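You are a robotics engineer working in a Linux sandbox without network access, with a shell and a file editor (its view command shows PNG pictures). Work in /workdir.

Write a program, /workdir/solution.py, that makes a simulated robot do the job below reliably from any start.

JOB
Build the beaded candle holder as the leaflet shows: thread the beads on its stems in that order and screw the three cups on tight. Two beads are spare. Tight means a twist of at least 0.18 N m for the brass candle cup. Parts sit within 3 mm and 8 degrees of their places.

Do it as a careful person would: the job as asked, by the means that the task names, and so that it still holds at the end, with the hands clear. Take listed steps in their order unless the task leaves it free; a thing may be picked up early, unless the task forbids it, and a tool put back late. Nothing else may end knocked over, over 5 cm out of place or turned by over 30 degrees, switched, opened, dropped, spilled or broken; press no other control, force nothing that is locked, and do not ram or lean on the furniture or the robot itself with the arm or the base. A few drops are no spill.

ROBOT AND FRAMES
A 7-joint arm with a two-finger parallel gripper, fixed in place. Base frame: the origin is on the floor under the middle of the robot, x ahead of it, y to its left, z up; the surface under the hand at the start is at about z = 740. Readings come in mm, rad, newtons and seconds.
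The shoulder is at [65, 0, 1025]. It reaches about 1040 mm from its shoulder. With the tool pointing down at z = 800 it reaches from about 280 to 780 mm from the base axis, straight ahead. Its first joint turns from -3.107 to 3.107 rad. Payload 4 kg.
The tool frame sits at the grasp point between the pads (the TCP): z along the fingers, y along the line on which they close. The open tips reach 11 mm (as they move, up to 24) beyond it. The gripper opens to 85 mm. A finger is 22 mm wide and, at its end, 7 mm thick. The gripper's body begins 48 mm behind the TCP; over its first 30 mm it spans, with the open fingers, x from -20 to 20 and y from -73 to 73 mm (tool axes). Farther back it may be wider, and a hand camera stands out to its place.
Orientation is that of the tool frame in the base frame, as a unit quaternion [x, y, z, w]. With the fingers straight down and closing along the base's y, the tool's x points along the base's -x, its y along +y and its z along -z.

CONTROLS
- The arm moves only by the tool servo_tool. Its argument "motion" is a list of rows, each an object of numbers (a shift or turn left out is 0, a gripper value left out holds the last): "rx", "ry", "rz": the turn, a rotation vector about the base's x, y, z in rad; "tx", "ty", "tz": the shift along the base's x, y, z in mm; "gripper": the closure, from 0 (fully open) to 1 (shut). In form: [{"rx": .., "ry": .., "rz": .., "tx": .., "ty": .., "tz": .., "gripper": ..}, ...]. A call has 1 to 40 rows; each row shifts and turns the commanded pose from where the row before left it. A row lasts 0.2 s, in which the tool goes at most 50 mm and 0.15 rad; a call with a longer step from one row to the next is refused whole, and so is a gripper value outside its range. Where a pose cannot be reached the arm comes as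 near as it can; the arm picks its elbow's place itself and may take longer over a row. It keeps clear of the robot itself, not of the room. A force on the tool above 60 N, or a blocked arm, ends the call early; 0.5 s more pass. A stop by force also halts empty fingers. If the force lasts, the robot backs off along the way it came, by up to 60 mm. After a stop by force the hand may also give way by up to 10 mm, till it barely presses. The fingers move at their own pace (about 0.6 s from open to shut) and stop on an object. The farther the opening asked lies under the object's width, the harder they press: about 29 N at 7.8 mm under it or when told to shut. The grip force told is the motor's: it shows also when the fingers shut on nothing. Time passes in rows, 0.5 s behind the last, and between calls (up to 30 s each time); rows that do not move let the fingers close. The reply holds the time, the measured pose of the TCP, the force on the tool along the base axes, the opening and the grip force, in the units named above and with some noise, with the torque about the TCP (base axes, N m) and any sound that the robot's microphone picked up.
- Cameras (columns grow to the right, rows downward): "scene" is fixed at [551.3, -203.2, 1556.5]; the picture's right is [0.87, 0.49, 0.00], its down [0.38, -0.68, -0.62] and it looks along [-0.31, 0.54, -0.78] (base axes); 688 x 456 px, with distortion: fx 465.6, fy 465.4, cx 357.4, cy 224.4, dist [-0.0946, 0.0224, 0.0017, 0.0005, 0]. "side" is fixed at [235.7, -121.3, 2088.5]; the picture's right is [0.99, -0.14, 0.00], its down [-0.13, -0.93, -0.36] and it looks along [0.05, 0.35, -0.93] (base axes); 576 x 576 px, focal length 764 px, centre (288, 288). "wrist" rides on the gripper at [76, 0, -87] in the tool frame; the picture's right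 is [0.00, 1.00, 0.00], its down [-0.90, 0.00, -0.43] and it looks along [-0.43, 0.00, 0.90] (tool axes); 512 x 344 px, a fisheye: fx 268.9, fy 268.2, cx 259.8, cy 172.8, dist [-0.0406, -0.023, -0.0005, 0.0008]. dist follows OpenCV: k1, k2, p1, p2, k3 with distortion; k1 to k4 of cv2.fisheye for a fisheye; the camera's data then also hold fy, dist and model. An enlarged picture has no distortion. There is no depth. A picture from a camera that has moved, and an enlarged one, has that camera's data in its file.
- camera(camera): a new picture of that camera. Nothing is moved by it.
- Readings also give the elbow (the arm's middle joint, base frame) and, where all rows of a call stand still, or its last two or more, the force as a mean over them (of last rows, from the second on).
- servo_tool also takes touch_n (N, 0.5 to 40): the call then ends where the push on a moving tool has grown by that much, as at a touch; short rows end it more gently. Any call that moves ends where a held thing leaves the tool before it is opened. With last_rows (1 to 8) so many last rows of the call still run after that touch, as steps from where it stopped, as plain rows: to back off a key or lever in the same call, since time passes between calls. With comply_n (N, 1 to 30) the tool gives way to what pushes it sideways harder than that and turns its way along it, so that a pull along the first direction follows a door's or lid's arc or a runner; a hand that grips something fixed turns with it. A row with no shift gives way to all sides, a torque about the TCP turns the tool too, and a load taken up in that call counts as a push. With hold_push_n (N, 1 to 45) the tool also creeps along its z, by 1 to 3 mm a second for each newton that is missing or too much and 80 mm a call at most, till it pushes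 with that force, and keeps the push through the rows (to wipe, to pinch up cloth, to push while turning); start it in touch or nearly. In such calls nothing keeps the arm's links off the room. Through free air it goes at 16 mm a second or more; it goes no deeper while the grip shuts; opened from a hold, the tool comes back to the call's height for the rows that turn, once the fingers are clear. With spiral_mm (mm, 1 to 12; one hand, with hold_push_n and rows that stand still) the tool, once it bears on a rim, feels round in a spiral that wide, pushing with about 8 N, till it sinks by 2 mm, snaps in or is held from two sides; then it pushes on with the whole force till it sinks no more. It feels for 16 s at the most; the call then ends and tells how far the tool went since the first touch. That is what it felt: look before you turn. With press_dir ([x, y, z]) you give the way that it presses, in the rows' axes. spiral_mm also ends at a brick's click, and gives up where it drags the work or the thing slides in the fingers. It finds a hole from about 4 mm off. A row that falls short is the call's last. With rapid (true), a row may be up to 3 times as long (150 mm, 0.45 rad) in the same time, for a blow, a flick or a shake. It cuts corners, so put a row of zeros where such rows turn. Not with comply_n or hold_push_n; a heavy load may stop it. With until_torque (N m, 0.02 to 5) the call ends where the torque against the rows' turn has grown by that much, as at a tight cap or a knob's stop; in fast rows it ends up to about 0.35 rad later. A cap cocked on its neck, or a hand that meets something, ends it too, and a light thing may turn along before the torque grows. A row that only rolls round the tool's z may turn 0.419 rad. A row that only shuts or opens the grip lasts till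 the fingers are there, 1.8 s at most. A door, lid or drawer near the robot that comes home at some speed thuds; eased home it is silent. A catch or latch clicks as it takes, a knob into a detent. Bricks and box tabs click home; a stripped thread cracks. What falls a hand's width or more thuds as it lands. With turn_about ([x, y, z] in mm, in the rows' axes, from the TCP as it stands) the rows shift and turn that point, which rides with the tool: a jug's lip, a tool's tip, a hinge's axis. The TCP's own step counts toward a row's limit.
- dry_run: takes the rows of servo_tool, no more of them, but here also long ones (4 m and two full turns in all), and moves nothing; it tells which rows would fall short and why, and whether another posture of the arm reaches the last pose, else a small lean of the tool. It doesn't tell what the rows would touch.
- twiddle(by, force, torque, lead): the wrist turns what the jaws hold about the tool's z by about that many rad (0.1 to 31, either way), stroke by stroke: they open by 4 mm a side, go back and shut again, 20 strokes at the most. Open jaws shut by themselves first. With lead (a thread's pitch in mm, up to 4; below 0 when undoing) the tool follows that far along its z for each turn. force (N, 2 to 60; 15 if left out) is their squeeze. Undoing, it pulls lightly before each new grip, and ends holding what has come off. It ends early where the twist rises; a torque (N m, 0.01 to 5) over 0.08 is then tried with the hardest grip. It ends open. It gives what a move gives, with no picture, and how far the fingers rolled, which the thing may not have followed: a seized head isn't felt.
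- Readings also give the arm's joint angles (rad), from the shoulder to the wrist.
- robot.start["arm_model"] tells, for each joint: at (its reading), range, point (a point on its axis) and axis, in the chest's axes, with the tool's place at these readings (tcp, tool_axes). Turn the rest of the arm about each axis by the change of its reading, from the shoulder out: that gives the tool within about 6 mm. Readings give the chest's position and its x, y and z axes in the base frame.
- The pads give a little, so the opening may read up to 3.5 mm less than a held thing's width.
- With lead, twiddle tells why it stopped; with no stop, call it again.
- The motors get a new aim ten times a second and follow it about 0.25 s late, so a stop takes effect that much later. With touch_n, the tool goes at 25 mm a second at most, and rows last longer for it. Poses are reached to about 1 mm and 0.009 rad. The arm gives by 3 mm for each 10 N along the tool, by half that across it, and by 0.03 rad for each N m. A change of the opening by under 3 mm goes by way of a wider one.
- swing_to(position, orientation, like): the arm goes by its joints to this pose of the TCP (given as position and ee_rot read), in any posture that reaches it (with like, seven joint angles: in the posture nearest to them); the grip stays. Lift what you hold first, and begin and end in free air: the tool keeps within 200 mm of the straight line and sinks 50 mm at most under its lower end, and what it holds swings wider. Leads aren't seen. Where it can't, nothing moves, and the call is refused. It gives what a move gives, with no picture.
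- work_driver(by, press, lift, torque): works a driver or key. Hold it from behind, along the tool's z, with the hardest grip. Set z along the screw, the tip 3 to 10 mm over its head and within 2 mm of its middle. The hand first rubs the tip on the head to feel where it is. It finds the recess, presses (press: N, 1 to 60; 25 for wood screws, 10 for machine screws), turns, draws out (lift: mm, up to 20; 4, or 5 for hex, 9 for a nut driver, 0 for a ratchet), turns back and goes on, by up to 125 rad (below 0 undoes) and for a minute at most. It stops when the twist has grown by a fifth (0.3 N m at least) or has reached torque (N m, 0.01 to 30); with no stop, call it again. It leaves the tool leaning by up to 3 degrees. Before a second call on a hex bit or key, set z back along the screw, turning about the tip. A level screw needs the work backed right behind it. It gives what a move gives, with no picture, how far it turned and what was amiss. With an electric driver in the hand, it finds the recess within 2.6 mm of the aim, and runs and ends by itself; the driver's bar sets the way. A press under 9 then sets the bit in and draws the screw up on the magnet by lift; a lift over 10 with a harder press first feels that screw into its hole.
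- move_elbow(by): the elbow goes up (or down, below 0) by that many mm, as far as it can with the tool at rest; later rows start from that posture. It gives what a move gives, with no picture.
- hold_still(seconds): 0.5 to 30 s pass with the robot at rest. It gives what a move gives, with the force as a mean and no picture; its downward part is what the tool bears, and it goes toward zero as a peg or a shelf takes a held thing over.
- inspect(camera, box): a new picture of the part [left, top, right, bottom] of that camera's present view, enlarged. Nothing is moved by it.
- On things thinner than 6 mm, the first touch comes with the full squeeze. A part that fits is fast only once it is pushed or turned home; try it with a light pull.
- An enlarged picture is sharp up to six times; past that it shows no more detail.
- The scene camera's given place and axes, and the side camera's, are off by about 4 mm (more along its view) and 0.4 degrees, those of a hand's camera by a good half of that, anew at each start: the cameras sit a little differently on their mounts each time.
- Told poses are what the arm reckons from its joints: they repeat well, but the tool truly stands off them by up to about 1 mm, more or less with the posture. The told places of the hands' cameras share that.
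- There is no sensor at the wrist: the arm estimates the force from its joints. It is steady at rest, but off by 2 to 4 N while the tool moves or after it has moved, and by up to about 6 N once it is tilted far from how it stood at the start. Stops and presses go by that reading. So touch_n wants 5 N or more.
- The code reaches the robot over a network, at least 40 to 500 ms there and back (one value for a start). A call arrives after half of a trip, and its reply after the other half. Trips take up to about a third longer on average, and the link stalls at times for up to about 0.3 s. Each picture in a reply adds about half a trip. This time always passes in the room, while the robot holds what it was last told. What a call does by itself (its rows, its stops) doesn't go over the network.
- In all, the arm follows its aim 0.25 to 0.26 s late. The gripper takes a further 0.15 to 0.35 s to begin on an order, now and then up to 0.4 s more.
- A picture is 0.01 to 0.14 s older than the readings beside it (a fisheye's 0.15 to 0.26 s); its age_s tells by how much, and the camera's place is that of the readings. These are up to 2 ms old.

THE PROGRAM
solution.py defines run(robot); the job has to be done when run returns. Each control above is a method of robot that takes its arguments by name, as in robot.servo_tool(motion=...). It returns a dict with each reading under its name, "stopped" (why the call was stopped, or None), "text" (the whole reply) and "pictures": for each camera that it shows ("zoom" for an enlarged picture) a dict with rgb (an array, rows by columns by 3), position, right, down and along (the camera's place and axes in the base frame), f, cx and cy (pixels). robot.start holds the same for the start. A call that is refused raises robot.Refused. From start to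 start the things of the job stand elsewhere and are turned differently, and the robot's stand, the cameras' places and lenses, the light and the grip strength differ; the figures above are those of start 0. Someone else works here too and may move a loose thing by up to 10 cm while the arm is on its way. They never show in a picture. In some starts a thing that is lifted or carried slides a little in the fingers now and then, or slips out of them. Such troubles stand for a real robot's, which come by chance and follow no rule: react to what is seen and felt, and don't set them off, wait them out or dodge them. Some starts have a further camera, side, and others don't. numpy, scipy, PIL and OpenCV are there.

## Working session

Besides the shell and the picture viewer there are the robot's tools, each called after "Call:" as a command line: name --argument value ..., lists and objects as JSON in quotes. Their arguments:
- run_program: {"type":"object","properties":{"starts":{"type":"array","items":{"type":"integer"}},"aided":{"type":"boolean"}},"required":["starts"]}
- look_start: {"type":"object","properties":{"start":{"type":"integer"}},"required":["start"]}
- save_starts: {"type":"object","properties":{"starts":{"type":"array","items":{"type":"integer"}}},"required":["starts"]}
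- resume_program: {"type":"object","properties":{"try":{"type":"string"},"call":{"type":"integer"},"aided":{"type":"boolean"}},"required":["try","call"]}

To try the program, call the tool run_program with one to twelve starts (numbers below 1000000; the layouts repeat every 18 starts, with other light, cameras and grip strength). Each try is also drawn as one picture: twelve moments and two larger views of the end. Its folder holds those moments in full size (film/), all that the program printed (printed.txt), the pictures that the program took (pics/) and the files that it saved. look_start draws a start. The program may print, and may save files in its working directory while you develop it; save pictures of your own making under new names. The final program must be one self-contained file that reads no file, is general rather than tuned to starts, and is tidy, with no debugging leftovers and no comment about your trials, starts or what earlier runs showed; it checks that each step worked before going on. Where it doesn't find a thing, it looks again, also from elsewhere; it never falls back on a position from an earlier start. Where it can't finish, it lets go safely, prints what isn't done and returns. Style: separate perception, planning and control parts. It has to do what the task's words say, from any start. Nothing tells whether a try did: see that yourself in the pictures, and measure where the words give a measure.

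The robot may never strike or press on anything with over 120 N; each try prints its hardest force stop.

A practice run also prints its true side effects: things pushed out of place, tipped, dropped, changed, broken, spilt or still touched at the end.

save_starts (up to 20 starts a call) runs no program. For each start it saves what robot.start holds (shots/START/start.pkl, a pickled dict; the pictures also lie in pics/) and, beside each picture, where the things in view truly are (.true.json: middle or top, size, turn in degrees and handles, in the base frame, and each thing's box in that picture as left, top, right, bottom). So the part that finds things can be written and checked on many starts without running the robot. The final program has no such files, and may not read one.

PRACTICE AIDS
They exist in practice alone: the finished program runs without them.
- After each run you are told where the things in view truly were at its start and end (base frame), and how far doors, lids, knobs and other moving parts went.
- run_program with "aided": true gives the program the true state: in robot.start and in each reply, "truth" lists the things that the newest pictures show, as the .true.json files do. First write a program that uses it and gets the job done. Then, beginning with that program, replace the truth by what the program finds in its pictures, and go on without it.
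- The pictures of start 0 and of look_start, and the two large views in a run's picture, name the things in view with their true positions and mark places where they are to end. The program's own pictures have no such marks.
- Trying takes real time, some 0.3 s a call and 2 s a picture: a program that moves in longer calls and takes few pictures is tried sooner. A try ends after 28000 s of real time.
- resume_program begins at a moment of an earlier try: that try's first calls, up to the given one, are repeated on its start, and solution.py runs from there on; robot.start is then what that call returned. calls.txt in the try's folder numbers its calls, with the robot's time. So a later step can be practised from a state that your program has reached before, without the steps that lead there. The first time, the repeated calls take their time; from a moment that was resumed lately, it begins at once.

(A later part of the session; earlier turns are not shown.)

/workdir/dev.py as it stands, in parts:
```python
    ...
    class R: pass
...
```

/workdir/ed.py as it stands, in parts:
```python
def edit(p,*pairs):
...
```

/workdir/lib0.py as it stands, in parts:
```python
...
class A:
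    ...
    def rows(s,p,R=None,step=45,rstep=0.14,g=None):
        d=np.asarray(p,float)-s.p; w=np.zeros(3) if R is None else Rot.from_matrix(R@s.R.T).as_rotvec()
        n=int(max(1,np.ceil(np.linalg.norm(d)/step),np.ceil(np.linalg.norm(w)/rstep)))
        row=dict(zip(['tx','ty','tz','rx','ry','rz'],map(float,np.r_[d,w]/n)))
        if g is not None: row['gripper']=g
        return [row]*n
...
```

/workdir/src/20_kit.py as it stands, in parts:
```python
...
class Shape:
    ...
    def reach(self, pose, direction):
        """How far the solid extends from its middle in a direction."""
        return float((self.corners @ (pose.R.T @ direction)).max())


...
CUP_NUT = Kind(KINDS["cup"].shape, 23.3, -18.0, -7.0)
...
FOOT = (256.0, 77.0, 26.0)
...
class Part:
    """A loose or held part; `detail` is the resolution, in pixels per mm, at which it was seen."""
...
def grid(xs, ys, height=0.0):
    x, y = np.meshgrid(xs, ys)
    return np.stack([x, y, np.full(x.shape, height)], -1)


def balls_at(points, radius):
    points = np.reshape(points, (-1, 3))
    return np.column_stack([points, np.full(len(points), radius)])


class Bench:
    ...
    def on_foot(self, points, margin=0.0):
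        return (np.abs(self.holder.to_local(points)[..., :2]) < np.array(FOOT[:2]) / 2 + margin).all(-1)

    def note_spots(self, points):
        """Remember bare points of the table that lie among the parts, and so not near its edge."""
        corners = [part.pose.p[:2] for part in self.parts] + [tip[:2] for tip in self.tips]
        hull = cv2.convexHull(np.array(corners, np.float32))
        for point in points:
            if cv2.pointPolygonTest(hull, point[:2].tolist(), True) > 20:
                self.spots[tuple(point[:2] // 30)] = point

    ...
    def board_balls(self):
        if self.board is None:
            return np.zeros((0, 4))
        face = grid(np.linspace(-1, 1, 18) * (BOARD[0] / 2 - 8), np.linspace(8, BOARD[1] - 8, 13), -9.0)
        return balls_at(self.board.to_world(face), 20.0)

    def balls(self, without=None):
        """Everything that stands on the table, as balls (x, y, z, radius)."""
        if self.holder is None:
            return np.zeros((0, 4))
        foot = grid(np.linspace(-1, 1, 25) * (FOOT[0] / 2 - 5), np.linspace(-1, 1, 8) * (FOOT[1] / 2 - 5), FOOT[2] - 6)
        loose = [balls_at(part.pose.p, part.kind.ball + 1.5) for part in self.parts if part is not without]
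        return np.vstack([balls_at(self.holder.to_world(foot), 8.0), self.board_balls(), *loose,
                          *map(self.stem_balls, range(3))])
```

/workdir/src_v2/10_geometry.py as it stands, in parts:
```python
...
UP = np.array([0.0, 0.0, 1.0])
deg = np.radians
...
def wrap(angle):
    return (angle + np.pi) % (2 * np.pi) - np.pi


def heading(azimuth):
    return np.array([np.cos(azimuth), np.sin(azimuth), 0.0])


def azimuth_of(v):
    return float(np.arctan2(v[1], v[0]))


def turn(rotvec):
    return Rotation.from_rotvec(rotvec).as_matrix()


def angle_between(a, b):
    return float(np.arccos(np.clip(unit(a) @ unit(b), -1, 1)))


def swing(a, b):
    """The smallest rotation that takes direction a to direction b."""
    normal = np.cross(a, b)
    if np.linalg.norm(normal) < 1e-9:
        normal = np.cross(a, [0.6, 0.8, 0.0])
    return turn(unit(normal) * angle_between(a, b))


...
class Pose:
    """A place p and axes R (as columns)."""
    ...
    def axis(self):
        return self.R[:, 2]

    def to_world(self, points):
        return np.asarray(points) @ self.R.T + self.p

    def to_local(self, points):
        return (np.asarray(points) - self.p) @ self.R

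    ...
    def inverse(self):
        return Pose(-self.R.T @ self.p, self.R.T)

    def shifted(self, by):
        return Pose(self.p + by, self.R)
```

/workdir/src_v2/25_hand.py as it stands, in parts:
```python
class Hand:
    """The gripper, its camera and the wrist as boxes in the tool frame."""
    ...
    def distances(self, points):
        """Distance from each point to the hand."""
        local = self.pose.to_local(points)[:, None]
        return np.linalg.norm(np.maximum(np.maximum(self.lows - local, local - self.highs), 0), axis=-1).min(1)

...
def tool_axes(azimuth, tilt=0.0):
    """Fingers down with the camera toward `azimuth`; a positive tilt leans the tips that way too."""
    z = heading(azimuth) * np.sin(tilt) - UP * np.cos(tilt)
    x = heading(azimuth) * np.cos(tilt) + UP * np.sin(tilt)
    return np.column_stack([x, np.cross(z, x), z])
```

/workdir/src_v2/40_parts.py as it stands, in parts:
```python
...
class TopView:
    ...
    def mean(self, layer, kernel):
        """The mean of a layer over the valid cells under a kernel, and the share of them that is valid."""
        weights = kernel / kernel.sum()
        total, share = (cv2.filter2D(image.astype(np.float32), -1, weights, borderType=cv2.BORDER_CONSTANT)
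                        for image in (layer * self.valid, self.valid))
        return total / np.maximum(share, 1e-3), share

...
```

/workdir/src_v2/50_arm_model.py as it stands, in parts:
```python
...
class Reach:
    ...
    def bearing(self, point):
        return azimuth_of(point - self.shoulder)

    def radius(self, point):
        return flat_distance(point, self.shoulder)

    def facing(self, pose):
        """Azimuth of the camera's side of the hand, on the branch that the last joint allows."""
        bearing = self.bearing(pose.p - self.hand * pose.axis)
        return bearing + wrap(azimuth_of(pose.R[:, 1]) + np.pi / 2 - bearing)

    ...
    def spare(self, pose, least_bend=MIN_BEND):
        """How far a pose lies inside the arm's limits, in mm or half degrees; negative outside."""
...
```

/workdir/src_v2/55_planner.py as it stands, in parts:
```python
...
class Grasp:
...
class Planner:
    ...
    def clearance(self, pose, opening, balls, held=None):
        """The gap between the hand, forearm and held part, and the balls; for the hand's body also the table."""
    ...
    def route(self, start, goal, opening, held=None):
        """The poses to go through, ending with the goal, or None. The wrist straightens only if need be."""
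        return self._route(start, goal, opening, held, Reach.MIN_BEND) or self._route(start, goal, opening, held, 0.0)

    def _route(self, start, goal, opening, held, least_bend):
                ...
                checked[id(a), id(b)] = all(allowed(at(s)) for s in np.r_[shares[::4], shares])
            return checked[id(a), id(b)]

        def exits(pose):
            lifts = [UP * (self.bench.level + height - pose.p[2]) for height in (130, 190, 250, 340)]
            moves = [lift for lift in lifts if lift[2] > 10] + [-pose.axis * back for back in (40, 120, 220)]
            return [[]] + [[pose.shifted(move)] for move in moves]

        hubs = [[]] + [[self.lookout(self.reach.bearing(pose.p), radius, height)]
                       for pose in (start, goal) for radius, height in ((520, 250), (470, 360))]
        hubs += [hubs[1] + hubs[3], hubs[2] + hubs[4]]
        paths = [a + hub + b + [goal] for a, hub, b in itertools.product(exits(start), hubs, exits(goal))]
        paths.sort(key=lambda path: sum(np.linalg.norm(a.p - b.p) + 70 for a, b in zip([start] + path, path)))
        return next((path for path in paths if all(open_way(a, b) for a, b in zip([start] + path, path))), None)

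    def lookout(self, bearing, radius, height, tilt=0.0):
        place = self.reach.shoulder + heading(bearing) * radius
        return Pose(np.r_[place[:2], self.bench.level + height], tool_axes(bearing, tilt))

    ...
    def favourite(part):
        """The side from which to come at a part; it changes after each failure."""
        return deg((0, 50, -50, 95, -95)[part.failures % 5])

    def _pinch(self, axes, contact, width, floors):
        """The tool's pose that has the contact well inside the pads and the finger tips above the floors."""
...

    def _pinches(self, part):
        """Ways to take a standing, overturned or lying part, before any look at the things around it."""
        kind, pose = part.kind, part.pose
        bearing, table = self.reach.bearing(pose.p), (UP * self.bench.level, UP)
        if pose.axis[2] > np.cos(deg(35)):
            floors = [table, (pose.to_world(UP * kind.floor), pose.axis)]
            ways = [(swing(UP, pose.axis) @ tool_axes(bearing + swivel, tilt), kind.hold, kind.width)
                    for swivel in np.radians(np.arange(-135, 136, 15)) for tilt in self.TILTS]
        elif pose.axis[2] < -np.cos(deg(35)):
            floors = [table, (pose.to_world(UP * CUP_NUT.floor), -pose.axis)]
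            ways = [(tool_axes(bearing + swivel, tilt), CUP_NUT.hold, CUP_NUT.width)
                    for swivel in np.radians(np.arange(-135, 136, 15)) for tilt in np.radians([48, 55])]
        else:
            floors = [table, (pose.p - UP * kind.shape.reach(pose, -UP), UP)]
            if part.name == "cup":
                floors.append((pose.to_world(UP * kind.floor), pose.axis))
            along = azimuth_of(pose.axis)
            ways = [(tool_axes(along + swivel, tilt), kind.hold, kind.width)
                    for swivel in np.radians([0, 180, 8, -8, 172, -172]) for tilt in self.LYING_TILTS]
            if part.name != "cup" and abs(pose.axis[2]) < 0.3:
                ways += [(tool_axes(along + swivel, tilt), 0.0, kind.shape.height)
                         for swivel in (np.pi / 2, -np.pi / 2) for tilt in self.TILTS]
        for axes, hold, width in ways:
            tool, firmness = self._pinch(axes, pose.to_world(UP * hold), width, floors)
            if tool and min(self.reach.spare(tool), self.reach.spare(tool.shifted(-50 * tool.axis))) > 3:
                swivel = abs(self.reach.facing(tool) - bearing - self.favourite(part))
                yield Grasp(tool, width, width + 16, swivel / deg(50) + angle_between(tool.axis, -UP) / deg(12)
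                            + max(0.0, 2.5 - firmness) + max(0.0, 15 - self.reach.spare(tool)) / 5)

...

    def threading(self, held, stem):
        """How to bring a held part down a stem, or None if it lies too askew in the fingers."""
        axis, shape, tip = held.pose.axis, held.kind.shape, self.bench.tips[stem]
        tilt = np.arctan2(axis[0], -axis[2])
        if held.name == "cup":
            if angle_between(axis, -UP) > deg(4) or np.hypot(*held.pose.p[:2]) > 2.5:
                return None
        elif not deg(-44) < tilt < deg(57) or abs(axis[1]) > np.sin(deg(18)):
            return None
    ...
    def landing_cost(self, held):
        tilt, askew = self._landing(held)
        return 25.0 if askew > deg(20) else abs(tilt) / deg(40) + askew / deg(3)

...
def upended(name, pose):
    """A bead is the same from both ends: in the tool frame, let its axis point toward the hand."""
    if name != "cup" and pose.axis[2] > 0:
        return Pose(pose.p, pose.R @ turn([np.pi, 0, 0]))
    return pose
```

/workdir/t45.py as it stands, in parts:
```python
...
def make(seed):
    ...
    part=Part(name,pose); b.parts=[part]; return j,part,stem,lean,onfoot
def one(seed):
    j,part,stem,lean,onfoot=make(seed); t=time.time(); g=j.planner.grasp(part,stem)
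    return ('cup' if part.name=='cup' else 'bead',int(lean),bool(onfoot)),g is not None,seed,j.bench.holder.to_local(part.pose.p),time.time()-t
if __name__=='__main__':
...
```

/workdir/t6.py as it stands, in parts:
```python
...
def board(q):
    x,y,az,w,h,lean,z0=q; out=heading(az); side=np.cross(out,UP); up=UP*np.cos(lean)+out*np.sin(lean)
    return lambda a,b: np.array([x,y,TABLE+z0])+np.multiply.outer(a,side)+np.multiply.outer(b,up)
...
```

```bash
cd /workdir && python3 - <<'E'
from ed import edit
edit('src/20_kit.py',
(("    def balls(self, without=None):",None),'''    def foot_balls(self):
        """Large balls that fill the top of the foot, and small ones that line its edge."""
        length, width, height = FOOT
        inner = grid(np.linspace(-1, 1, 25) * (length / 2 - 8), np.linspace(-1, 1, 7) * (width / 2 - 8), height - 8)
        rim = grid(np.linspace(-1, 1, 51) * (length / 2 - 2), np.linspace(-1, 1, 16) * (width / 2 - 2), height - 2)
        rim = np.vstack([rim[0], rim[-1], rim[:, 0], rim[:, -1]])
        return np.vstack([balls_at(self.holder.to_world(inner), 8.0), balls_at(self.holder.to_world(rim), 2.5)])

    def balls(self, without=None):
        """Everything that stands on the table, as balls (x, y, z, radius)."""
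        if self.holder is None:
            return np.zeros((0, 4))
        loose = [balls_at(part.pose.p, part.kind.ball + 1.5) for part in self.parts if part is not without]
        return np.vstack([self.foot_balls(), self.board_balls(), *loose, *map(self.stem_balls, range(3))])
'''))
edit('src/55_planner.py',
("""            moves = [lift for lift in lifts if lift[2] > 10] + [-pose.axis * back for back in (40, 120, 220)]
""","""            moves = [lift for lift in lifts if lift[2] > 10] + [-pose.axis * back for back in (40, 120, 220)]
            if self.bench.holder and self.bench.on_foot(pose.p, 45):
                moves += [self.bench.holder.R @ [0, 80 * np.sign(self.bench.holder.to_local(pose.p)[1]), 25]]
"""),
(("    def _pinches(self, part):","    def threading(self"),'''    def _sides(self):
        return azimuth_of(self.bench.holder.R[:, 0]) + np.radians(np.arange(0, 360, 15))

    def _proper_pinches(self, part):
        """Ways to take a standing, overturned or lying part, as the arguments of _pinch."""
        kind, pose = part.kind, part.pose
        floors = [(UP * (pose.p[2] - kind.shape.reach(pose, -UP)), UP)]
        if pose.axis[2] > np.cos(deg(35)):
            floors.append((pose.to_world(UP * kind.floor), pose.axis))
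            ways = [(swing(UP, pose.axis) @ tool_axes(side, tilt), kind.hold, kind.width)
                    for side in self._sides() for tilt in self.TILTS]
        elif pose.axis[2] < -np.cos(deg(35)):
            floors.append((pose.to_world(UP * CUP_NUT.floor), -pose.axis))
            ways = [(tool_axes(side, tilt), CUP_NUT.hold, CUP_NUT.width)
                    for side in self._sides() for tilt in np.radians([48, 55])]
        else:
            along = azimuth_of(pose.axis)
            ways = [(tool_axes(along + swivel, tilt), kind.hold, kind.width)
                    for swivel in np.radians([0, 180, 8, -8, 172, -172]) for tilt in self.LYING_TILTS]
            if part.name == "cup":
                floors.append((pose.to_world(UP * kind.floor), pose.axis))
            elif abs(pose.axis[2]) < 0.3:
                ways += [(tool_axes(along + swivel, tilt), 0.0, kind.shape.height)
                         for swivel in (np.pi / 2, -np.pi / 2) for tilt in self.TILTS]
        return [(axes, pose.to_world(UP * hold), width, floors) for axes, hold, width in ways]

    def _rough_pinches(self, part):
        """Ways to take a part by its outermost points from any side, just to get it out of a corner."""
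        corners = part.pose.to_world(part.kind.shape.corners)
        floors = [(UP * corners[:, 2].min(), UP)]
        for side in self._sides():
            closing = heading(side + np.pi / 2)
            across = corners @ closing
            near, far = (corners[np.abs(across - end) < 0.5].mean(0) for end in (across.min(), across.max()))
            if np.linalg.norm(np.cross(far - near, closing)) < 16:
                for tilt in self.LYING_TILTS:
                    yield tool_axes(side, tilt), (near + far) / 2, float(np.ptp(across)), floors

    def _reachable(self, part, pinches, present):
        """The pinches that the arm can reach, as grasps whose cost takes no note of the things around yet."""
        for axes, contact, width, floors in pinches:
            tool, firmness = self._pinch(axes, contact, width, floors)
            if tool and min(self.reach.spare(tool), self.reach.spare(tool.shifted(-50 * tool.axis))) > 3:
                swivel = abs(self.reach.facing(tool) - self.reach.bearing(part.pose.p) - self.favourite(part))
                change = Rotation.from_matrix(present.R.T @ axes).magnitude() if present else 0.0
                yield Grasp(tool, width, width + 16, swivel / deg(50) + angle_between(tool.axis, -UP) / deg(12)
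                            + max(0.0, 2.5 - firmness) + max(0.0, 15 - self.reach.spare(tool)) / 5
                            + min(1.0, change / deg(12)))

    def _cheapest(self, part, stem, grasps):
        """The grasp that costs least, counting the room round the fingers and the way on to the stem."""
        balls, best, onward = self.bench.balls(without=part), None, {}
        for grasp in sorted(grasps, key=lambda grasp: grasp.cost):
            if best and grasp.cost >= best.cost:
                break
            way = [grasp.pose.shifted(move) for move in [*np.outer((0, -12, -25, -50), grasp.pose.axis), UP * 40]]
            for spread, wanted in ((16, 5.0), (10, 2.0), (6, 0.5)):
                gap = min(self.clearance(pose, grasp.width + spread, balls) for pose in way)
                if gap > wanted:
                    break
            else:
                continue
            held = Part(part.name, upended(part.name, grasp.pose.inverse() @ part.pose))
            key = tuple(np.round(30 * held.pose.axis))
            if key not in onward:
                threading = self.threading(held, stem)
                onward[key] = threading.cost if threading else 7 + self.landing_cost(held)
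            grasp.opening = grasp.width + spread
            grasp.cost += onward[key] + max(0.0, 12 - gap) ** 2 / 12 + (16 - spread) ** 2 / 36
            if best is None or grasp.cost < best.cost:
                best = grasp
        return best

    def grasp(self, part, stem, present=None):
        """The best way to take a part that is to go on a stem; a hand that is already `present` is rather kept."""
        return (self._cheapest(part, stem, self._reachable(part, self._proper_pinches(part), present))
                or self._cheapest(part, stem, self._reachable(part, self._rough_pinches(part), present)))

'''))
E
sed -i 's/^def one(seed):/def routes(j,part,g):\n    P=j.planner; look=P.lookout(P.reach.bearing(part.pose.p),480,300)\n    a=P.route(look,g.hover,g.opening) is not None\n    held=Part(part.name,upended(part.name,g.pose.inverse()@part.pose)); j.bench.parts=[]\n    return a and P.route(g.pose.shifted(UP*40),look,g.width,held) is not None\ndef one(seed):/; s/g is not None,seed/g is not None and routes(j,part,g),(seed if g is None else -seed)/' t45.py; OMP_NUM_THREADS=1 python3 t45.py 500
```

```text
('bead', 0, False) 62 / 67 [(162, 30, -49), (-184, -45, 56), (-188, -22, 52), (380, 35, -49), (424, -19, 54)]
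('bead', 0, True) 30 / 61 [(8, -37, -10), (18, 21, 24), (20, -17, 23), (22, 52, -6), (26, 16, 22), (-32, -60, 31), (44, -55, 30), (70, 47, 15), (112, -32, -16)]
('bead', 90, False) 48 / 65 [(4, -142, 18), (28, -53, -47), (52, -82, 53), (96, -90, 53), (124, 59, 51), (140, -138, -14), (204, -100, -50), (224, -132, 49), (280, 95, 53)]
('bead', 90, True) 33 / 57 [(16, -51, 20), (64, 18, 32), (66, 42, -4), (72, -51, 31), (80, 32, 14), (98, 56, 11), (100, 27, 16), (104, -29, 24), (122, 46, 22)]
('cup', 0, False) 48 / 57 [(83, -85, 65), (-167, 104, 71), (-239, -30, 66), (-303, -97, 71), (347, -105, 69), (349, 95, 62), (-383, -13, 80), (393, -99, 63), (397, -108, 64)]
('cup', 0, True) 26 / 58 [(-25, -123, 29), (49, 42, 26), (53, 43, -4), (73, -34, -17), (-103, 54, 34), (-127, -124, 9), (139, -57, 29), (157, -50, 34), (161, 41, 16)]
('cup', 52, False) 29 / 34 [(-57, 93, 60), (193, -99, 62), (327, -137, 59), (423, -150, 5), (427, 105, 66)]
('cup', 52, True) 13 / 32 [(15, 41, 20), (37, 44, -17), (39, -39, 18), (59, -45, -13), (63, -42, -27), (105, -40, -25), (141, 34, -19), (175, -50, 11), (-199, -124, 8)]
('cup', 112, False) 29 / 39 [(-5, -77, 64), (17, -81, 61), (183, 83, 61), (197, -75, 64), (217, 72, 61), (249, 20, 62), (333, -149, 46), (363, -122, 72), (373, 65, 62)]
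('cup', 112, True) 14 / 30 [(51, -49, 10), (133, 52, -22), (137, 42, -5), (191, -41, 1), (201, 31, 31), (229, -36, 33), (275, -30, 20), (287, 39, 15), (289, 37, 4)]
time 1.3766839933395385 3.41959810256958
```

```bash
cd /workdir && diff -rq src src_v2; cat > t46.py <<'E'
from t45 import *
import __main__ as M
for seed in map(int,sys.argv[1:]):
    j,part,stem,lean,onfoot=make(abs(seed)); P=j.planner; b=j.bench
    print('--',seed,part.name,lean,onfoot,b.holder.to_local(part.pose.p),[len(s) for s in b.stacks],'radius %.0f'%P.reach.radius(part.pose.p))
    g=P.grasp(part,stem)
    if g is None:
        balls=b.balls(without=part); rows=[]
        for g in P._reachable(part,list(P._proper_pinches(part))+list(P._rough_pinches(part)),None):
            way=[g.pose.shifted(m) for m in [*np.outer((0,-12,-25,-50),g.pose.axis),UP*40]]
            c=[P.clearance(p,g.width+6,balls) for p in way]; H=Hand(way[int(np.argmin(c))],g.width+6); k=np.argmin(H.distances(balls[:,:3])-balls[:,3])
            rows.append([min(c),np.argmin(c),np.degrees(angle_between(g.pose.axis,-UP)),np.degrees(wrap(P.reach.facing(g.pose)-azimuth_of(b.holder.R[:,1]))),*b.holder.to_local(balls[k,:3]),balls[k,3]])
        print(np.array(sorted(rows,reverse=True)[:3]))
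    else:
        look=P.lookout(P.reach.bearing(part.pose.p),480,300); held=Part(part.name,upended(part.name,g.pose.inverse()@part.pose))
        print('tilt %.0f facing %.0f'%(np.degrees(angle_between(g.pose.axis,-UP)),np.degrees(wrap(P.reach.facing(g.pose)-azimuth_of(b.holder.R[:,1])))),'in',P.route(look,g.hover,g.opening) is not None,'gap %.1f'%P.clearance(g.hover,g.opening,b.balls()),end=' ')
        b.parts=[]; up=g.pose.shifted(UP*40); print('out',P.route(up,look,g.width,held) is not None,'gap %.1f'%P.clearance(up,g.width,b.balls(),held),'spare %.0f'%P.reach.spare(up))
E
OMP_NUM_THREADS=1 python3 t46.py 184 188 32 167 239 383 25 103 57 5 8 18 20 22 44 162 4 28 52 83 53 73
```

```text
Files src/20_kit.py and src_v2/20_kit.py differ
Files src/55_planner.py and src_v2/55_planner.py differTraceback (most recent call last):
  File "/workdir/t46.py", line 1, in <module>
    from t45 import *
  File "/workdir/t45.py", line 6, in <module>
    order=[(s[k],k) for s in STEPS for k in (0,2,1) if s[k]]
                             ^^^^^
NameError: name 'STEPS' is not defined
```

```bash
cd /workdir && sed -i "s/^from t45 import \*/exec(open('t45.py').read().split('if __name__')[0])/" t46.py && OMP_NUM_THREADS=1 python3 t46.py 184 188 32 167 239 383 25 103 57 5 8 18 20 22 44 162 4 28 52 83 53 73
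```

```text
-- 184 white 0 False [-45.18  56.09   5.  ] [2, 1, 2] radius 697
tilt 0 facing 0 in False gap 14.2 out False gap 10.9 spare 18
-- 188 blue 0 False [-22.74  52.23  11.5 ] [2, 2, 2] radius 651
tilt 6 facing 0 in False gap 7.3 out True gap 1.7 spare 31
-- 32 orange 0 True [-60.2   31.72  37.5 ] [5, 4, 5] radius 601
tilt 12 facing 0 in True gap 13.2 out False gap 2.0 spare 49
-- 167 cup 0 False [104.06  71.37  19.  ] [6, 6, 6] radius 700
tilt 28 facing 90 in False gap 24.1 out False gap 6.8 spare 9
-- 239 cup 0 False [-30.38  66.42  19.  ] [6, 6, 6] radius 667
tilt 6 facing 15 in False gap 17.2 out False gap 12.4 spare 13
-- 383 cup 0 False [-13.26  80.66  19.  ] [5, 6, 5] radius 693
tilt 0 facing 45 in True gap 19.4 out False gap 20.1 spare 20
-- 25 cup 0 True [-123.11   29.91   45.  ] [6, 6, 5] radius 600
tilt 28 facing -90 in True gap 31.0 out False gap 7.8 spare 33
-- 103 cup 0 True [54.93 34.22 45.  ] [6, 6, 5] radius 619
tilt 12 facing 0 in True gap 16.0 out False gap 6.5 spare 31
-- 57 cup 52 False [93.47 60.14 20.87] [5, 6, 5] radius 690
tilt 0 facing 34 in True gap 21.4 out False gap 17.5 spare 12
-- 5 cup 112 False [-77.71  64.54  20.51] [6, 6, 6] radius 618
tilt 20 facing -30 in False gap 18.3 out False gap 14.6 spare 18
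-- 8 teal 0 True [-37.03 -10.56  34.  ] [4, 3, 4] radius 595
[[  -3.      0.     15.   -105.    -84.88    0.08  139.      3.  ]
 [  -3.      0.     12.     75.    -84.88    0.08  139.      3.  ]
 [  -3.      0.     12.     90.    -84.88    0.08  139.      3.  ]]
-- 18 orange 0 True [21.74 24.53 37.5 ] [5, 4, 5] radius 614
[[ -2.95   0.     6.   120.    85.    -0.   116.    17.54]
 [ -3.     0.     6.   -60.     0.     0.   159.     3.  ]
 [ -3.72   0.     3.   120.     0.     0.    74.    17.54]]
-- 20 orange 0 True [-17.45  23.83  37.5 ] [5, 4, 5] radius 589
[[ -5.82   0.    12.     0.     0.     0.    74.    17.54]
 [ -5.99   0.     0.    45.   -85.08   0.11 116.    17.54]
 [ -5.99   1.     0.    45.   -85.08   0.11 116.    17.54]]
-- 22 red 0 True [52.09 -6.91 40.  ] [4, 4, 4] radius 525
[[  -3.    0.   15. -105.    0.    0.  159.    3.]
 [  -3.    0.   15.  -90.    0.    0.  159.    3.]
 [  -3.    0.   12.   60.    0.    0.  159.    3.]]
-- 44 teal 0 True [-55.09  30.21  34.  ] [4, 3, 3] radius 674
[[ -1.71   0.     6.    90.   -85.     0.15 134.     3.  ]
 [ -1.71   0.     6.   -90.   -85.     0.15 134.     3.  ]
 [ -2.56   2.     3.   105.     0.     0.   159.     3.  ]]
-- 162 red 0 False [ 30.46 -49.81  14.  ] [3, 2, 3] radius 491
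[[ -0.28   0.    30.    -0.    10.   -30.5   18.     8.  ]
 [ -0.76   0.    36.     0.    50.   -30.5   18.     8.  ]
 [ -0.88   0.    40.    -0.    10.   -30.5   18.     8.  ]]
-- 4 teal 90 False [-142.52   18.25   14.72] [4, 3, 4] radius 687
[[  -1.86    0.     20.    -75.   -120.      0.     18.      8.  ]
 [  -1.86    0.     20.    105.   -120.      0.     18.      8.  ]
 [  -2.5     0.      0.    105.   -126.     -2.43   24.      2.5 ]]
-- 28 teal 90 False [-53.02 -47.29  14.72] [4, 3, 3] radius 565
[[ -2.1    0.    20.     0.   -30.   -30.5   18.     8.  ]
 [ -2.99   0.     0.     0.   -84.88   0.08  94.    15.72]
 [ -3.13   0.    20.    -3.57 -70.   -30.5   18.     8.  ]]
-- 52 blue 90 False [-82.22  53.5   13.16] [5, 5, 5] radius 631
[[ -4.37   0.    20.   -30.   -70.    30.5   18.     8.  ]
 [ -4.37   0.    20.   150.   -70.    30.5   18.     8.  ]
 [ -6.56   0.    20.   125.31 -80.    30.5   18.     8.  ]]
-- 83 cup 0 False [-85.84  65.96  19.  ] [6, 6, 6] radius 722
[[ -1.96   3.    28.   105.     0.     0.   115.5   14.96]
 [ -2.79   0.    36.   105.     0.     0.    96.    15.72]
 [ -3.09   4.    21.   105.   -84.95   0.09 149.    24.87]]
-- 53 cup 0 True [43.17 -4.26 45.  ] [6, 6, 6] radius 591
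[[ -6.41   4.    50.     0.    85.     0.   116.    17.54]
 [ -9.2    4.    43.     0.    85.     0.   149.    24.87]
 [-10.39   0.    55.    -0.    85.     0.    58.    16.27]]
-- 73 cup 0 True [-34.94 -17.22  45.  ] [6, 6, 6] radius 625
[[ -2.5    0.    55.   -15.     0.     0.    40.    16.43]
 [ -3.71   0.    48.   -15.     0.     0.    40.    16.43]
 [ -4.61   0.    50.     0.     0.     0.    55.    16.27]]
```

```bash
cd /workdir && cat > t47.py <<'E'
exec(open('t45.py').read().split('if __name__')[0])
for seed in map(int,sys.argv[1:]):
    j,part,stem,lean,onfoot=make(abs(seed)); P=j.planner; b=j.bench; g=P.grasp(part,stem)
    held=Part(part.name,upended(part.name,g.pose.inverse()@part.pose)); b.parts=[]; up=g.pose.shifted(UP*40); balls=b.balls()
    print(seed,'board',b.holder.to_local(b.board.p),'tcp',b.holder.to_local(up.p),P.reach.upper,P.reach.fore,P.reach.hand)
    for h in range(0,260,30):
        p=up.shifted(UP*h); print('  %d gap %.0f/%.0f spare %.0f %.0f'%(p.p[2]-740,P.clearance(p,g.width,balls),P.clearance(p,g.width,balls,held),P.reach.spare(p),P.reach.spare(p,0)),end=';')
    print()
E
OMP_NUM_THREADS=1 python3 t47.py 383 57 184 188 32 25 103 5
```

```text
383 board [ 73.67 177.94   6.  ] tcp [-13.26  80.66  82.46] 420.7804534433605 314.4713977454866 309.50006462034867
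  82 gap 20/20 spare 20 20;  112 gap 31/31 spare 15 15;  142 gap 37/37 spare 8 8;  172 gap 48/44 spare 0 0;  202 gap 59/53 spare -8 -8;  232 gap 76/69 spare -18 -18;  262 gap 98/88 spare -29 -29;  292 gap 293/293 spare -41 -41;  322 gap 321/321 spare -54 -54;
57 board [ 72.85 171.53   6.  ] tcp [85.96 71.23 81.3 ] 420.8057271473381 314.39408391380397 309.50006462034867
  81 gap 21/17 spare 12 12;  111 gap 23/21 spare 7 7;  141 gap 34/20 spare 1 1;  171 gap 43/29 spare -7 -7;  201 gap 61/47 spare -15 -15;  231 gap 83/67 spare -25 -25;  261 gap 262/262 spare -36 -36;  291 gap 292/292 spare -48 -48;  321 gap 322/322 spare -61 -61;
184 board [140.94 179.07   6.  ] tcp [-45.18  56.09  65.32] 420.7376141967818 314.4617146808177 309.50085621852486
  65 gap 14/11 spare 18 18;  95 gap 19/19 spare 14 14;  125 gap 34/34 spare 8 8;  155 gap 36/36 spare 1 1;  185 gap 48/48 spare -7 -7;  215 gap 57/57 spare -16 -16;  245 gap 78/78 spare -26 -26;  275 gap 276/276 spare -38 -38;  305 gap 306/306 spare -50 -50;
188 board [-128.96  212.97    6.  ] tcp [-22.74  53.86  66.95] 420.7304600334994 314.3906010045465 309.50008077543373
  66 gap 2/2 spare 31 31;  96 gap 21/21 spare 26 26;  126 gap 33/33 spare 21 21;  156 gap 37/37 spare 14 14;  186 gap 38/38 spare 5 5;  216 gap 51/51 spare -4 -4;  246 gap 74/74 spare -15 -15;  276 gap 276/276 spare -26 -26;  306 gap 304/304 spare -39 -39;
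32 board [-77.23 178.7    6.  ] tcp [-60.2   35.16  93.67] 420.7647442455226 314.31953486857924 309.50006462034867
  93 gap 2/2 spare 49 49;  123 gap 4/4 spare 43 43;  153 gap 8/8 spare 34 34;  183 gap 28/28 spare 25 25;  213 gap 52/52 spare 15 15;  243 gap 74/74 spare 4 4;  273 gap 271/271 spare -3 -3;  303 gap 285/285 spare -16 -16;  333 gap 300/300 spare -30 -30;
25 board [-67.87 179.01   6.  ] tcp [-127.79   29.91  110.8 ] 420.74191614337656 314.41765217620974 309.50059773771034
  110 gap 8/8 spare 33 33;  140 gap 6/6 spare 33 33;  170 gap -1/-1 spare 26 26;  200 gap 18/6 spare 18 18;  230 gap 44/25 spare 9 9;  260 gap 254/254 spare -2 -2;  290 gap 284/284 spare -4 -4;  320 gap 287/287 spare -16 -16;  350 gap 302/302 spare -29 -29;
103 board [ 73.67 177.94   6.  ] tcp [ 54.93  35.98 110.28] 420.7804534433605 314.4713977454866 309.50006462034867
  110 gap 7/7 spare 31 31;  140 gap 5/4 spare 25 25;  170 gap 21/13 spare 18 18;  200 gap 41/31 spare 9 9;  230 gap 61/53 spare -1 -1;  260 gap 87/73 spare -11 -11;  290 gap 288/288 spare -23 -23;  320 gap 318/318 spare -36 -36;  350 gap 335/335 spare -50 -50;
5 board [-67.87 179.01   6.  ] tcp [-75.61  68.95  66.13] 420.74191614337656 314.41765217620974 309.50059773771034
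  66 gap 15/15 spare 18 18;  96 gap 17/17 spare 14 14;  126 gap 28/22 spare 9 9;  156 gap 23/16 spare 3 3;  186 gap 26/23 spare -4 -4;  216 gap 44/41 spare -13 -13;  246 gap 68/63 spare -22 -22;  276 gap 241/241 spare -33 -33;  306 gap 257/257 spare -45 -45;
```

```bash
cd /workdir && python3 - <<'E'
from ed import edit
edit('src/55_planner.py',
(("        def exits(pose):","        hubs = [[]]"),""),
("""        paths = [a + hub + b + [goal] for a, hub, b in itertools.product(exits(start), hubs, exits(goal))]
""","""        paths = [a + hub + b[::-1] + [goal] for a, hub, b in itertools.product(self._exits(start), hubs, self._exits(goal))]
"""),
("    def lookout(self,",'''    def _lifts(self, pose):
        """Poses straight above one. Where the arm is too short for them, the tool leans outward."""
        lean = turn(deg(18) * np.cross(heading(self.reach.bearing(pose.p)), UP))
        lifts = [Pose(np.r_[pose.p[:2], self.bench.level + height], pose.R) for height in (130, 190, 250, 340)]
        return [lift if self.reach.spare(lift) > 0 else Pose(lift.p, lean @ lift.R)
                for lift in lifts if lift.p[2] > pose.p[2] + 10]

    def _exits(self, pose):
        """Ways from a pose into free air: none, up, back along the fingers, or first away from the stems."""
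        holder = self.bench.holder
        ways = [[]] + [[lift] for lift in self._lifts(pose)]
        ways += [[pose.shifted(-pose.axis * back)] for back in (40, 120, 220)]
        if holder and self.bench.on_foot(pose.p, 45) and pose.p[2] < self.bench.level + 130:
            aside = pose.shifted(holder.R @ [0, 25 * np.sign(holder.to_local(pose.p)[1]), 15])
            ways += [[aside, lift] for lift in self._lifts(aside)]
        return ways

    def lookout(self,'''))
edit('src/55_planner.py',("""        paths = [a + hub + b[::-1] + [goal] for a, hub, b in itertools.product(self._exits(start), hubs, self._exits(goal))]
""","""        ways = itertools.product(self._exits(start), hubs, self._exits(goal))
        paths = [out + hub + back[::-1] + [goal] for out, hub, back in ways]
"""))
E
OMP_NUM_THREADS=1 python3 t45.py 500
```

```text
('bead', 0, False) 64 / 67 [(162, 30, -49), (380, 35, -49), (424, -19, 54)]
('bead', 0, True) 36 / 61 [(8, -37, -10), (18, 21, 24), (20, -17, 23), (22, 52, -6), (26, 16, 22), (44, -55, 30), (70, 47, 15), (112, -32, -16), (136, -30, 6)]
('bead', 90, False) 48 / 65 [(4, -142, 18), (28, -53, -47), (52, -82, 53), (96, -90, 53), (124, 59, 51), (140, -138, -14), (204, -100, -50), (224, -132, 49), (280, 95, 53)]
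('bead', 90, True) 33 / 57 [(16, -51, 20), (64, 18, 32), (66, 42, -4), (72, -51, 31), (80, 32, 14), (98, 56, 11), (100, 27, 16), (104, -29, 24), (122, 46, 22)]
('cup', 0, False) 50 / 57 [(83, -85, 65), (-167, 104, 71), (-239, -30, 66), (347, -105, 69), (349, 95, 62), (393, -99, 63), (397, -108, 64)]
('cup', 0, True) 28 / 58 [(-25, -123, 29), (49, 42, 26), (53, 43, -4), (73, -34, -17), (-127, -124, 9), (139, -57, 29), (157, -50, 34), (161, 41, 16), (235, -48, 20)]
('cup', 52, False) 30 / 34 [(193, -99, 62), (327, -137, 59), (423, -150, 5), (427, 105, 66)]
('cup', 52, True) 15 / 32 [(15, 41, 20), (37, 44, -17), (39, -39, 18), (59, -45, -13), (63, -42, -27), (105, -40, -25), (141, 34, -19), (175, -50, 11), (-199, -124, 8)]
('cup', 112, False) 30 / 39 [(17, -81, 61), (183, 83, 61), (197, -75, 64), (217, 72, 61), (249, 20, 62), (333, -149, 46), (363, -122, 72), (373, 65, 62), (493, 70, 62)]
('cup', 112, True) 14 / 30 [(51, -49, 10), (133, 52, -22), (137, 42, -5), (191, -41, 1), (201, 31, 31), (229, -36, 33), (275, -30, 20), (287, 39, 15), (289, 37, 4)]
time 1.3405294036865234 3.385345935821533
```

```bash
cd /workdir && python3 - <<'E'
from ed import edit
edit('src/20_kit.py',
("    def note_spots(self, points):",'''    def nearest_wall(self, point):
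        """A point and the outward normal of the foot's side that is nearest to a point."""
        local, half = self.holder.to_local(point)[:2], np.array(FOOT[:2]) / 2
        side = int(np.argmax(np.abs(local) - half))
        normal = self.holder.R[:, side] * np.sign(local[side])
        return self.holder.p + normal * half[side], normal

    def note_spots(self, points):'''))
edit('src/55_planner.py',
("""        floors = [(UP * corners[:, 2].min(), UP)]
""","""        floors = [(UP * corners[:, 2].min(), UP)]
        if not self.bench.on_foot(part.pose.p):
            floors.append(self.bench.nearest_wall(part.pose.p))
"""))
E
OMP_NUM_THREADS=1 python3 t45.py 500; OMP_NUM_THREADS=1 python3 t46.py 4 28 52 96 124 140 204 17 183 197 333 327
```

```text
('bead', 0, False) 66 / 67 [(-424, -19, 54)]
('bead', 0, True) 36 / 61 [(8, -37, -10), (18, 21, 24), (20, -17, 23), (22, 52, -6), (26, 16, 22), (44, -55, 30), (70, 47, 15), (112, -32, -16), (136, -30, 6)]
('bead', 90, False) 53 / 65 [(52, -82, 53), (96, -90, 53), (124, 59, 51), (224, -132, 49), (280, 95, 53), (308, 92, 53), (312, -60, 52), (344, -98, 51), (360, -118, 53)]
('bead', 90, True) 33 / 57 [(16, -51, 20), (64, 18, 32), (66, 42, -4), (72, -51, 31), (80, 32, 14), (98, 56, 11), (100, 27, 16), (104, -29, 24), (122, 46, 22)]
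('cup', 0, False) 50 / 57 [(83, -85, 65), (-167, 104, 71), (-239, -30, 66), (347, -105, 69), (349, 95, 62), (393, -99, 63), (397, -108, 64)]
('cup', 0, True) 28 / 58 [(-25, -123, 29), (49, 42, 26), (53, 43, -4), (73, -34, -17), (-127, -124, 9), (139, -57, 29), (157, -50, 34), (161, 41, 16), (235, -48, 20)]
('cup', 52, False) 29 / 34 [(193, -99, 62), (327, -137, 59), (423, -150, 5), (427, 105, 66), (-445, -145, -54)]
('cup', 52, True) 15 / 32 [(15, 41, 20), (37, 44, -17), (39, -39, 18), (59, -45, -13), (63, -42, -27), (105, -40, -25), (141, 34, -19), (175, -50, 11), (-199, -124, 8)]
('cup', 112, False) 30 / 39 [(17, -81, 61), (183, 83, 61), (197, -75, 64), (217, 72, 61), (249, 20, 62), (333, -149, 46), (363, -122, 72), (373, 65, 62), (493, 70, 62)]
('cup', 112, True) 14 / 30 [(51, -49, 10), (133, 52, -22), (137, 42, -5), (191, -41, 1), (201, 31, 31), (229, -36, 33), (275, -30, 20), (287, 39, 15), (289, 37, 4)]
time 1.234270655632019 3.3586363792419434
-- 4 teal 90 False [-142.52   18.25   14.72] [4, 3, 4] radius 687
tilt 20 facing 105 in True gap 30.9 out True gap 17.7 spare 10
-- 28 teal 90 False [-53.02 -47.29  14.72] [4, 3, 3] radius 565
tilt 55 facing 0 in True gap 36.6 out True gap 15.4 spare 56
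-- 52 blue 90 False [-82.22  53.5   13.16] [5, 5, 5] radius 631
[[ -6.56   0.    20.   125.31 -80.    30.5   18.     8.  ]
 [ -6.56   0.    20.   -54.69 -80.    30.5   18.     8.  ]
 [ -6.64   0.    30.   125.31 -80.    30.5   18.     8.  ]]
-- 96 red 90 False [-90.92  53.54  11.31] [5, 4, 4] radius 613
[[  -8.      0.     28.    -94.96 -100.     30.5    18.      8.  ]
 [ -10.12    4.     21.    -94.96  -85.03    0.04   94.     15.72]
 [ -10.76    4.     20.     85.04  -85.03    0.04   94.     15.72]]
-- 124 orange 90 False [59.74 51.98 13.21] [5, 4, 5] radius 680
[[  -6.86    0.      0.    -15.     85.      0.    116.     17.54]
 [ -10.84    0.      0.   -121.34    0.      0.     74.     17.54]
 [ -10.84    0.      0.     58.66    0.      0.     74.     17.54]]
-- 140 teal 90 False [-138.73  -14.45   14.69] [4, 3, 3] radius 610
tilt 20 facing 90 in True gap 32.4 out True gap 16.1 spare 38
-- 204 teal 90 False [-100.14  -50.59   14.72] [4, 3, 4] radius 608
tilt 42 facing 165 in True gap 37.5 out True gap 16.6 spare 20
-- 17 cup 112 False [-81.45  61.66  20.52] [6, 6, 6] radius 725
[[-14.46   3.    20.    95.13   0.     0.   138.5   14.46]
 [-14.46   3.    20.   -84.87   0.     0.   138.5   14.46]
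 [-15.72   0.    30.    95.13   0.     0.    96.    15.72]]
-- 183 cup 112 False [83.63 61.01 20.5 ] [6, 6, 6] radius 630
[[-10.81   4.    55.    63.71  85.     0.    94.    15.72]
 [-14.89   4.    55.    55.71  85.     0.    94.    15.72]
 [-15.05   4.    48.    63.71  85.     0.    94.    15.72]]
-- 197 cup 112 False [-75.47  64.97  20.52] [6, 6, 6] radius 726
[[-16.27   0.    55.   -31.46 -84.99  -0.14  58.    16.27]
 [-16.27   0.    55.   -39.46 -84.99  -0.14  58.    16.27]
 [-17.54   0.    55.    45.     0.     0.    74.    17.54]]
-- 333 cup 112 False [-149.81   46.11   20.51] [5, 6, 5] radius 747
[[-15.36   0.    20.   -90.   -84.95   0.09 116.    17.54]
 [-15.36   0.    20.    90.   -84.95   0.09 116.    17.54]
 [-16.84   4.    55.    22.03 -84.95   0.09 116.    17.54]]
-- 327 cup 52 False [-137.92   59.24   20.85] [6, 6, 5] radius 742
[[  -7.88    0.     40.    -45.   -120.     30.5    18.      8.  ]
 [  -8.      0.     55.    -45.   -120.     30.5    18.      8.  ]
 [  -8.      0.     48.    -45.   -120.     30.5    18.      8.  ]]
```

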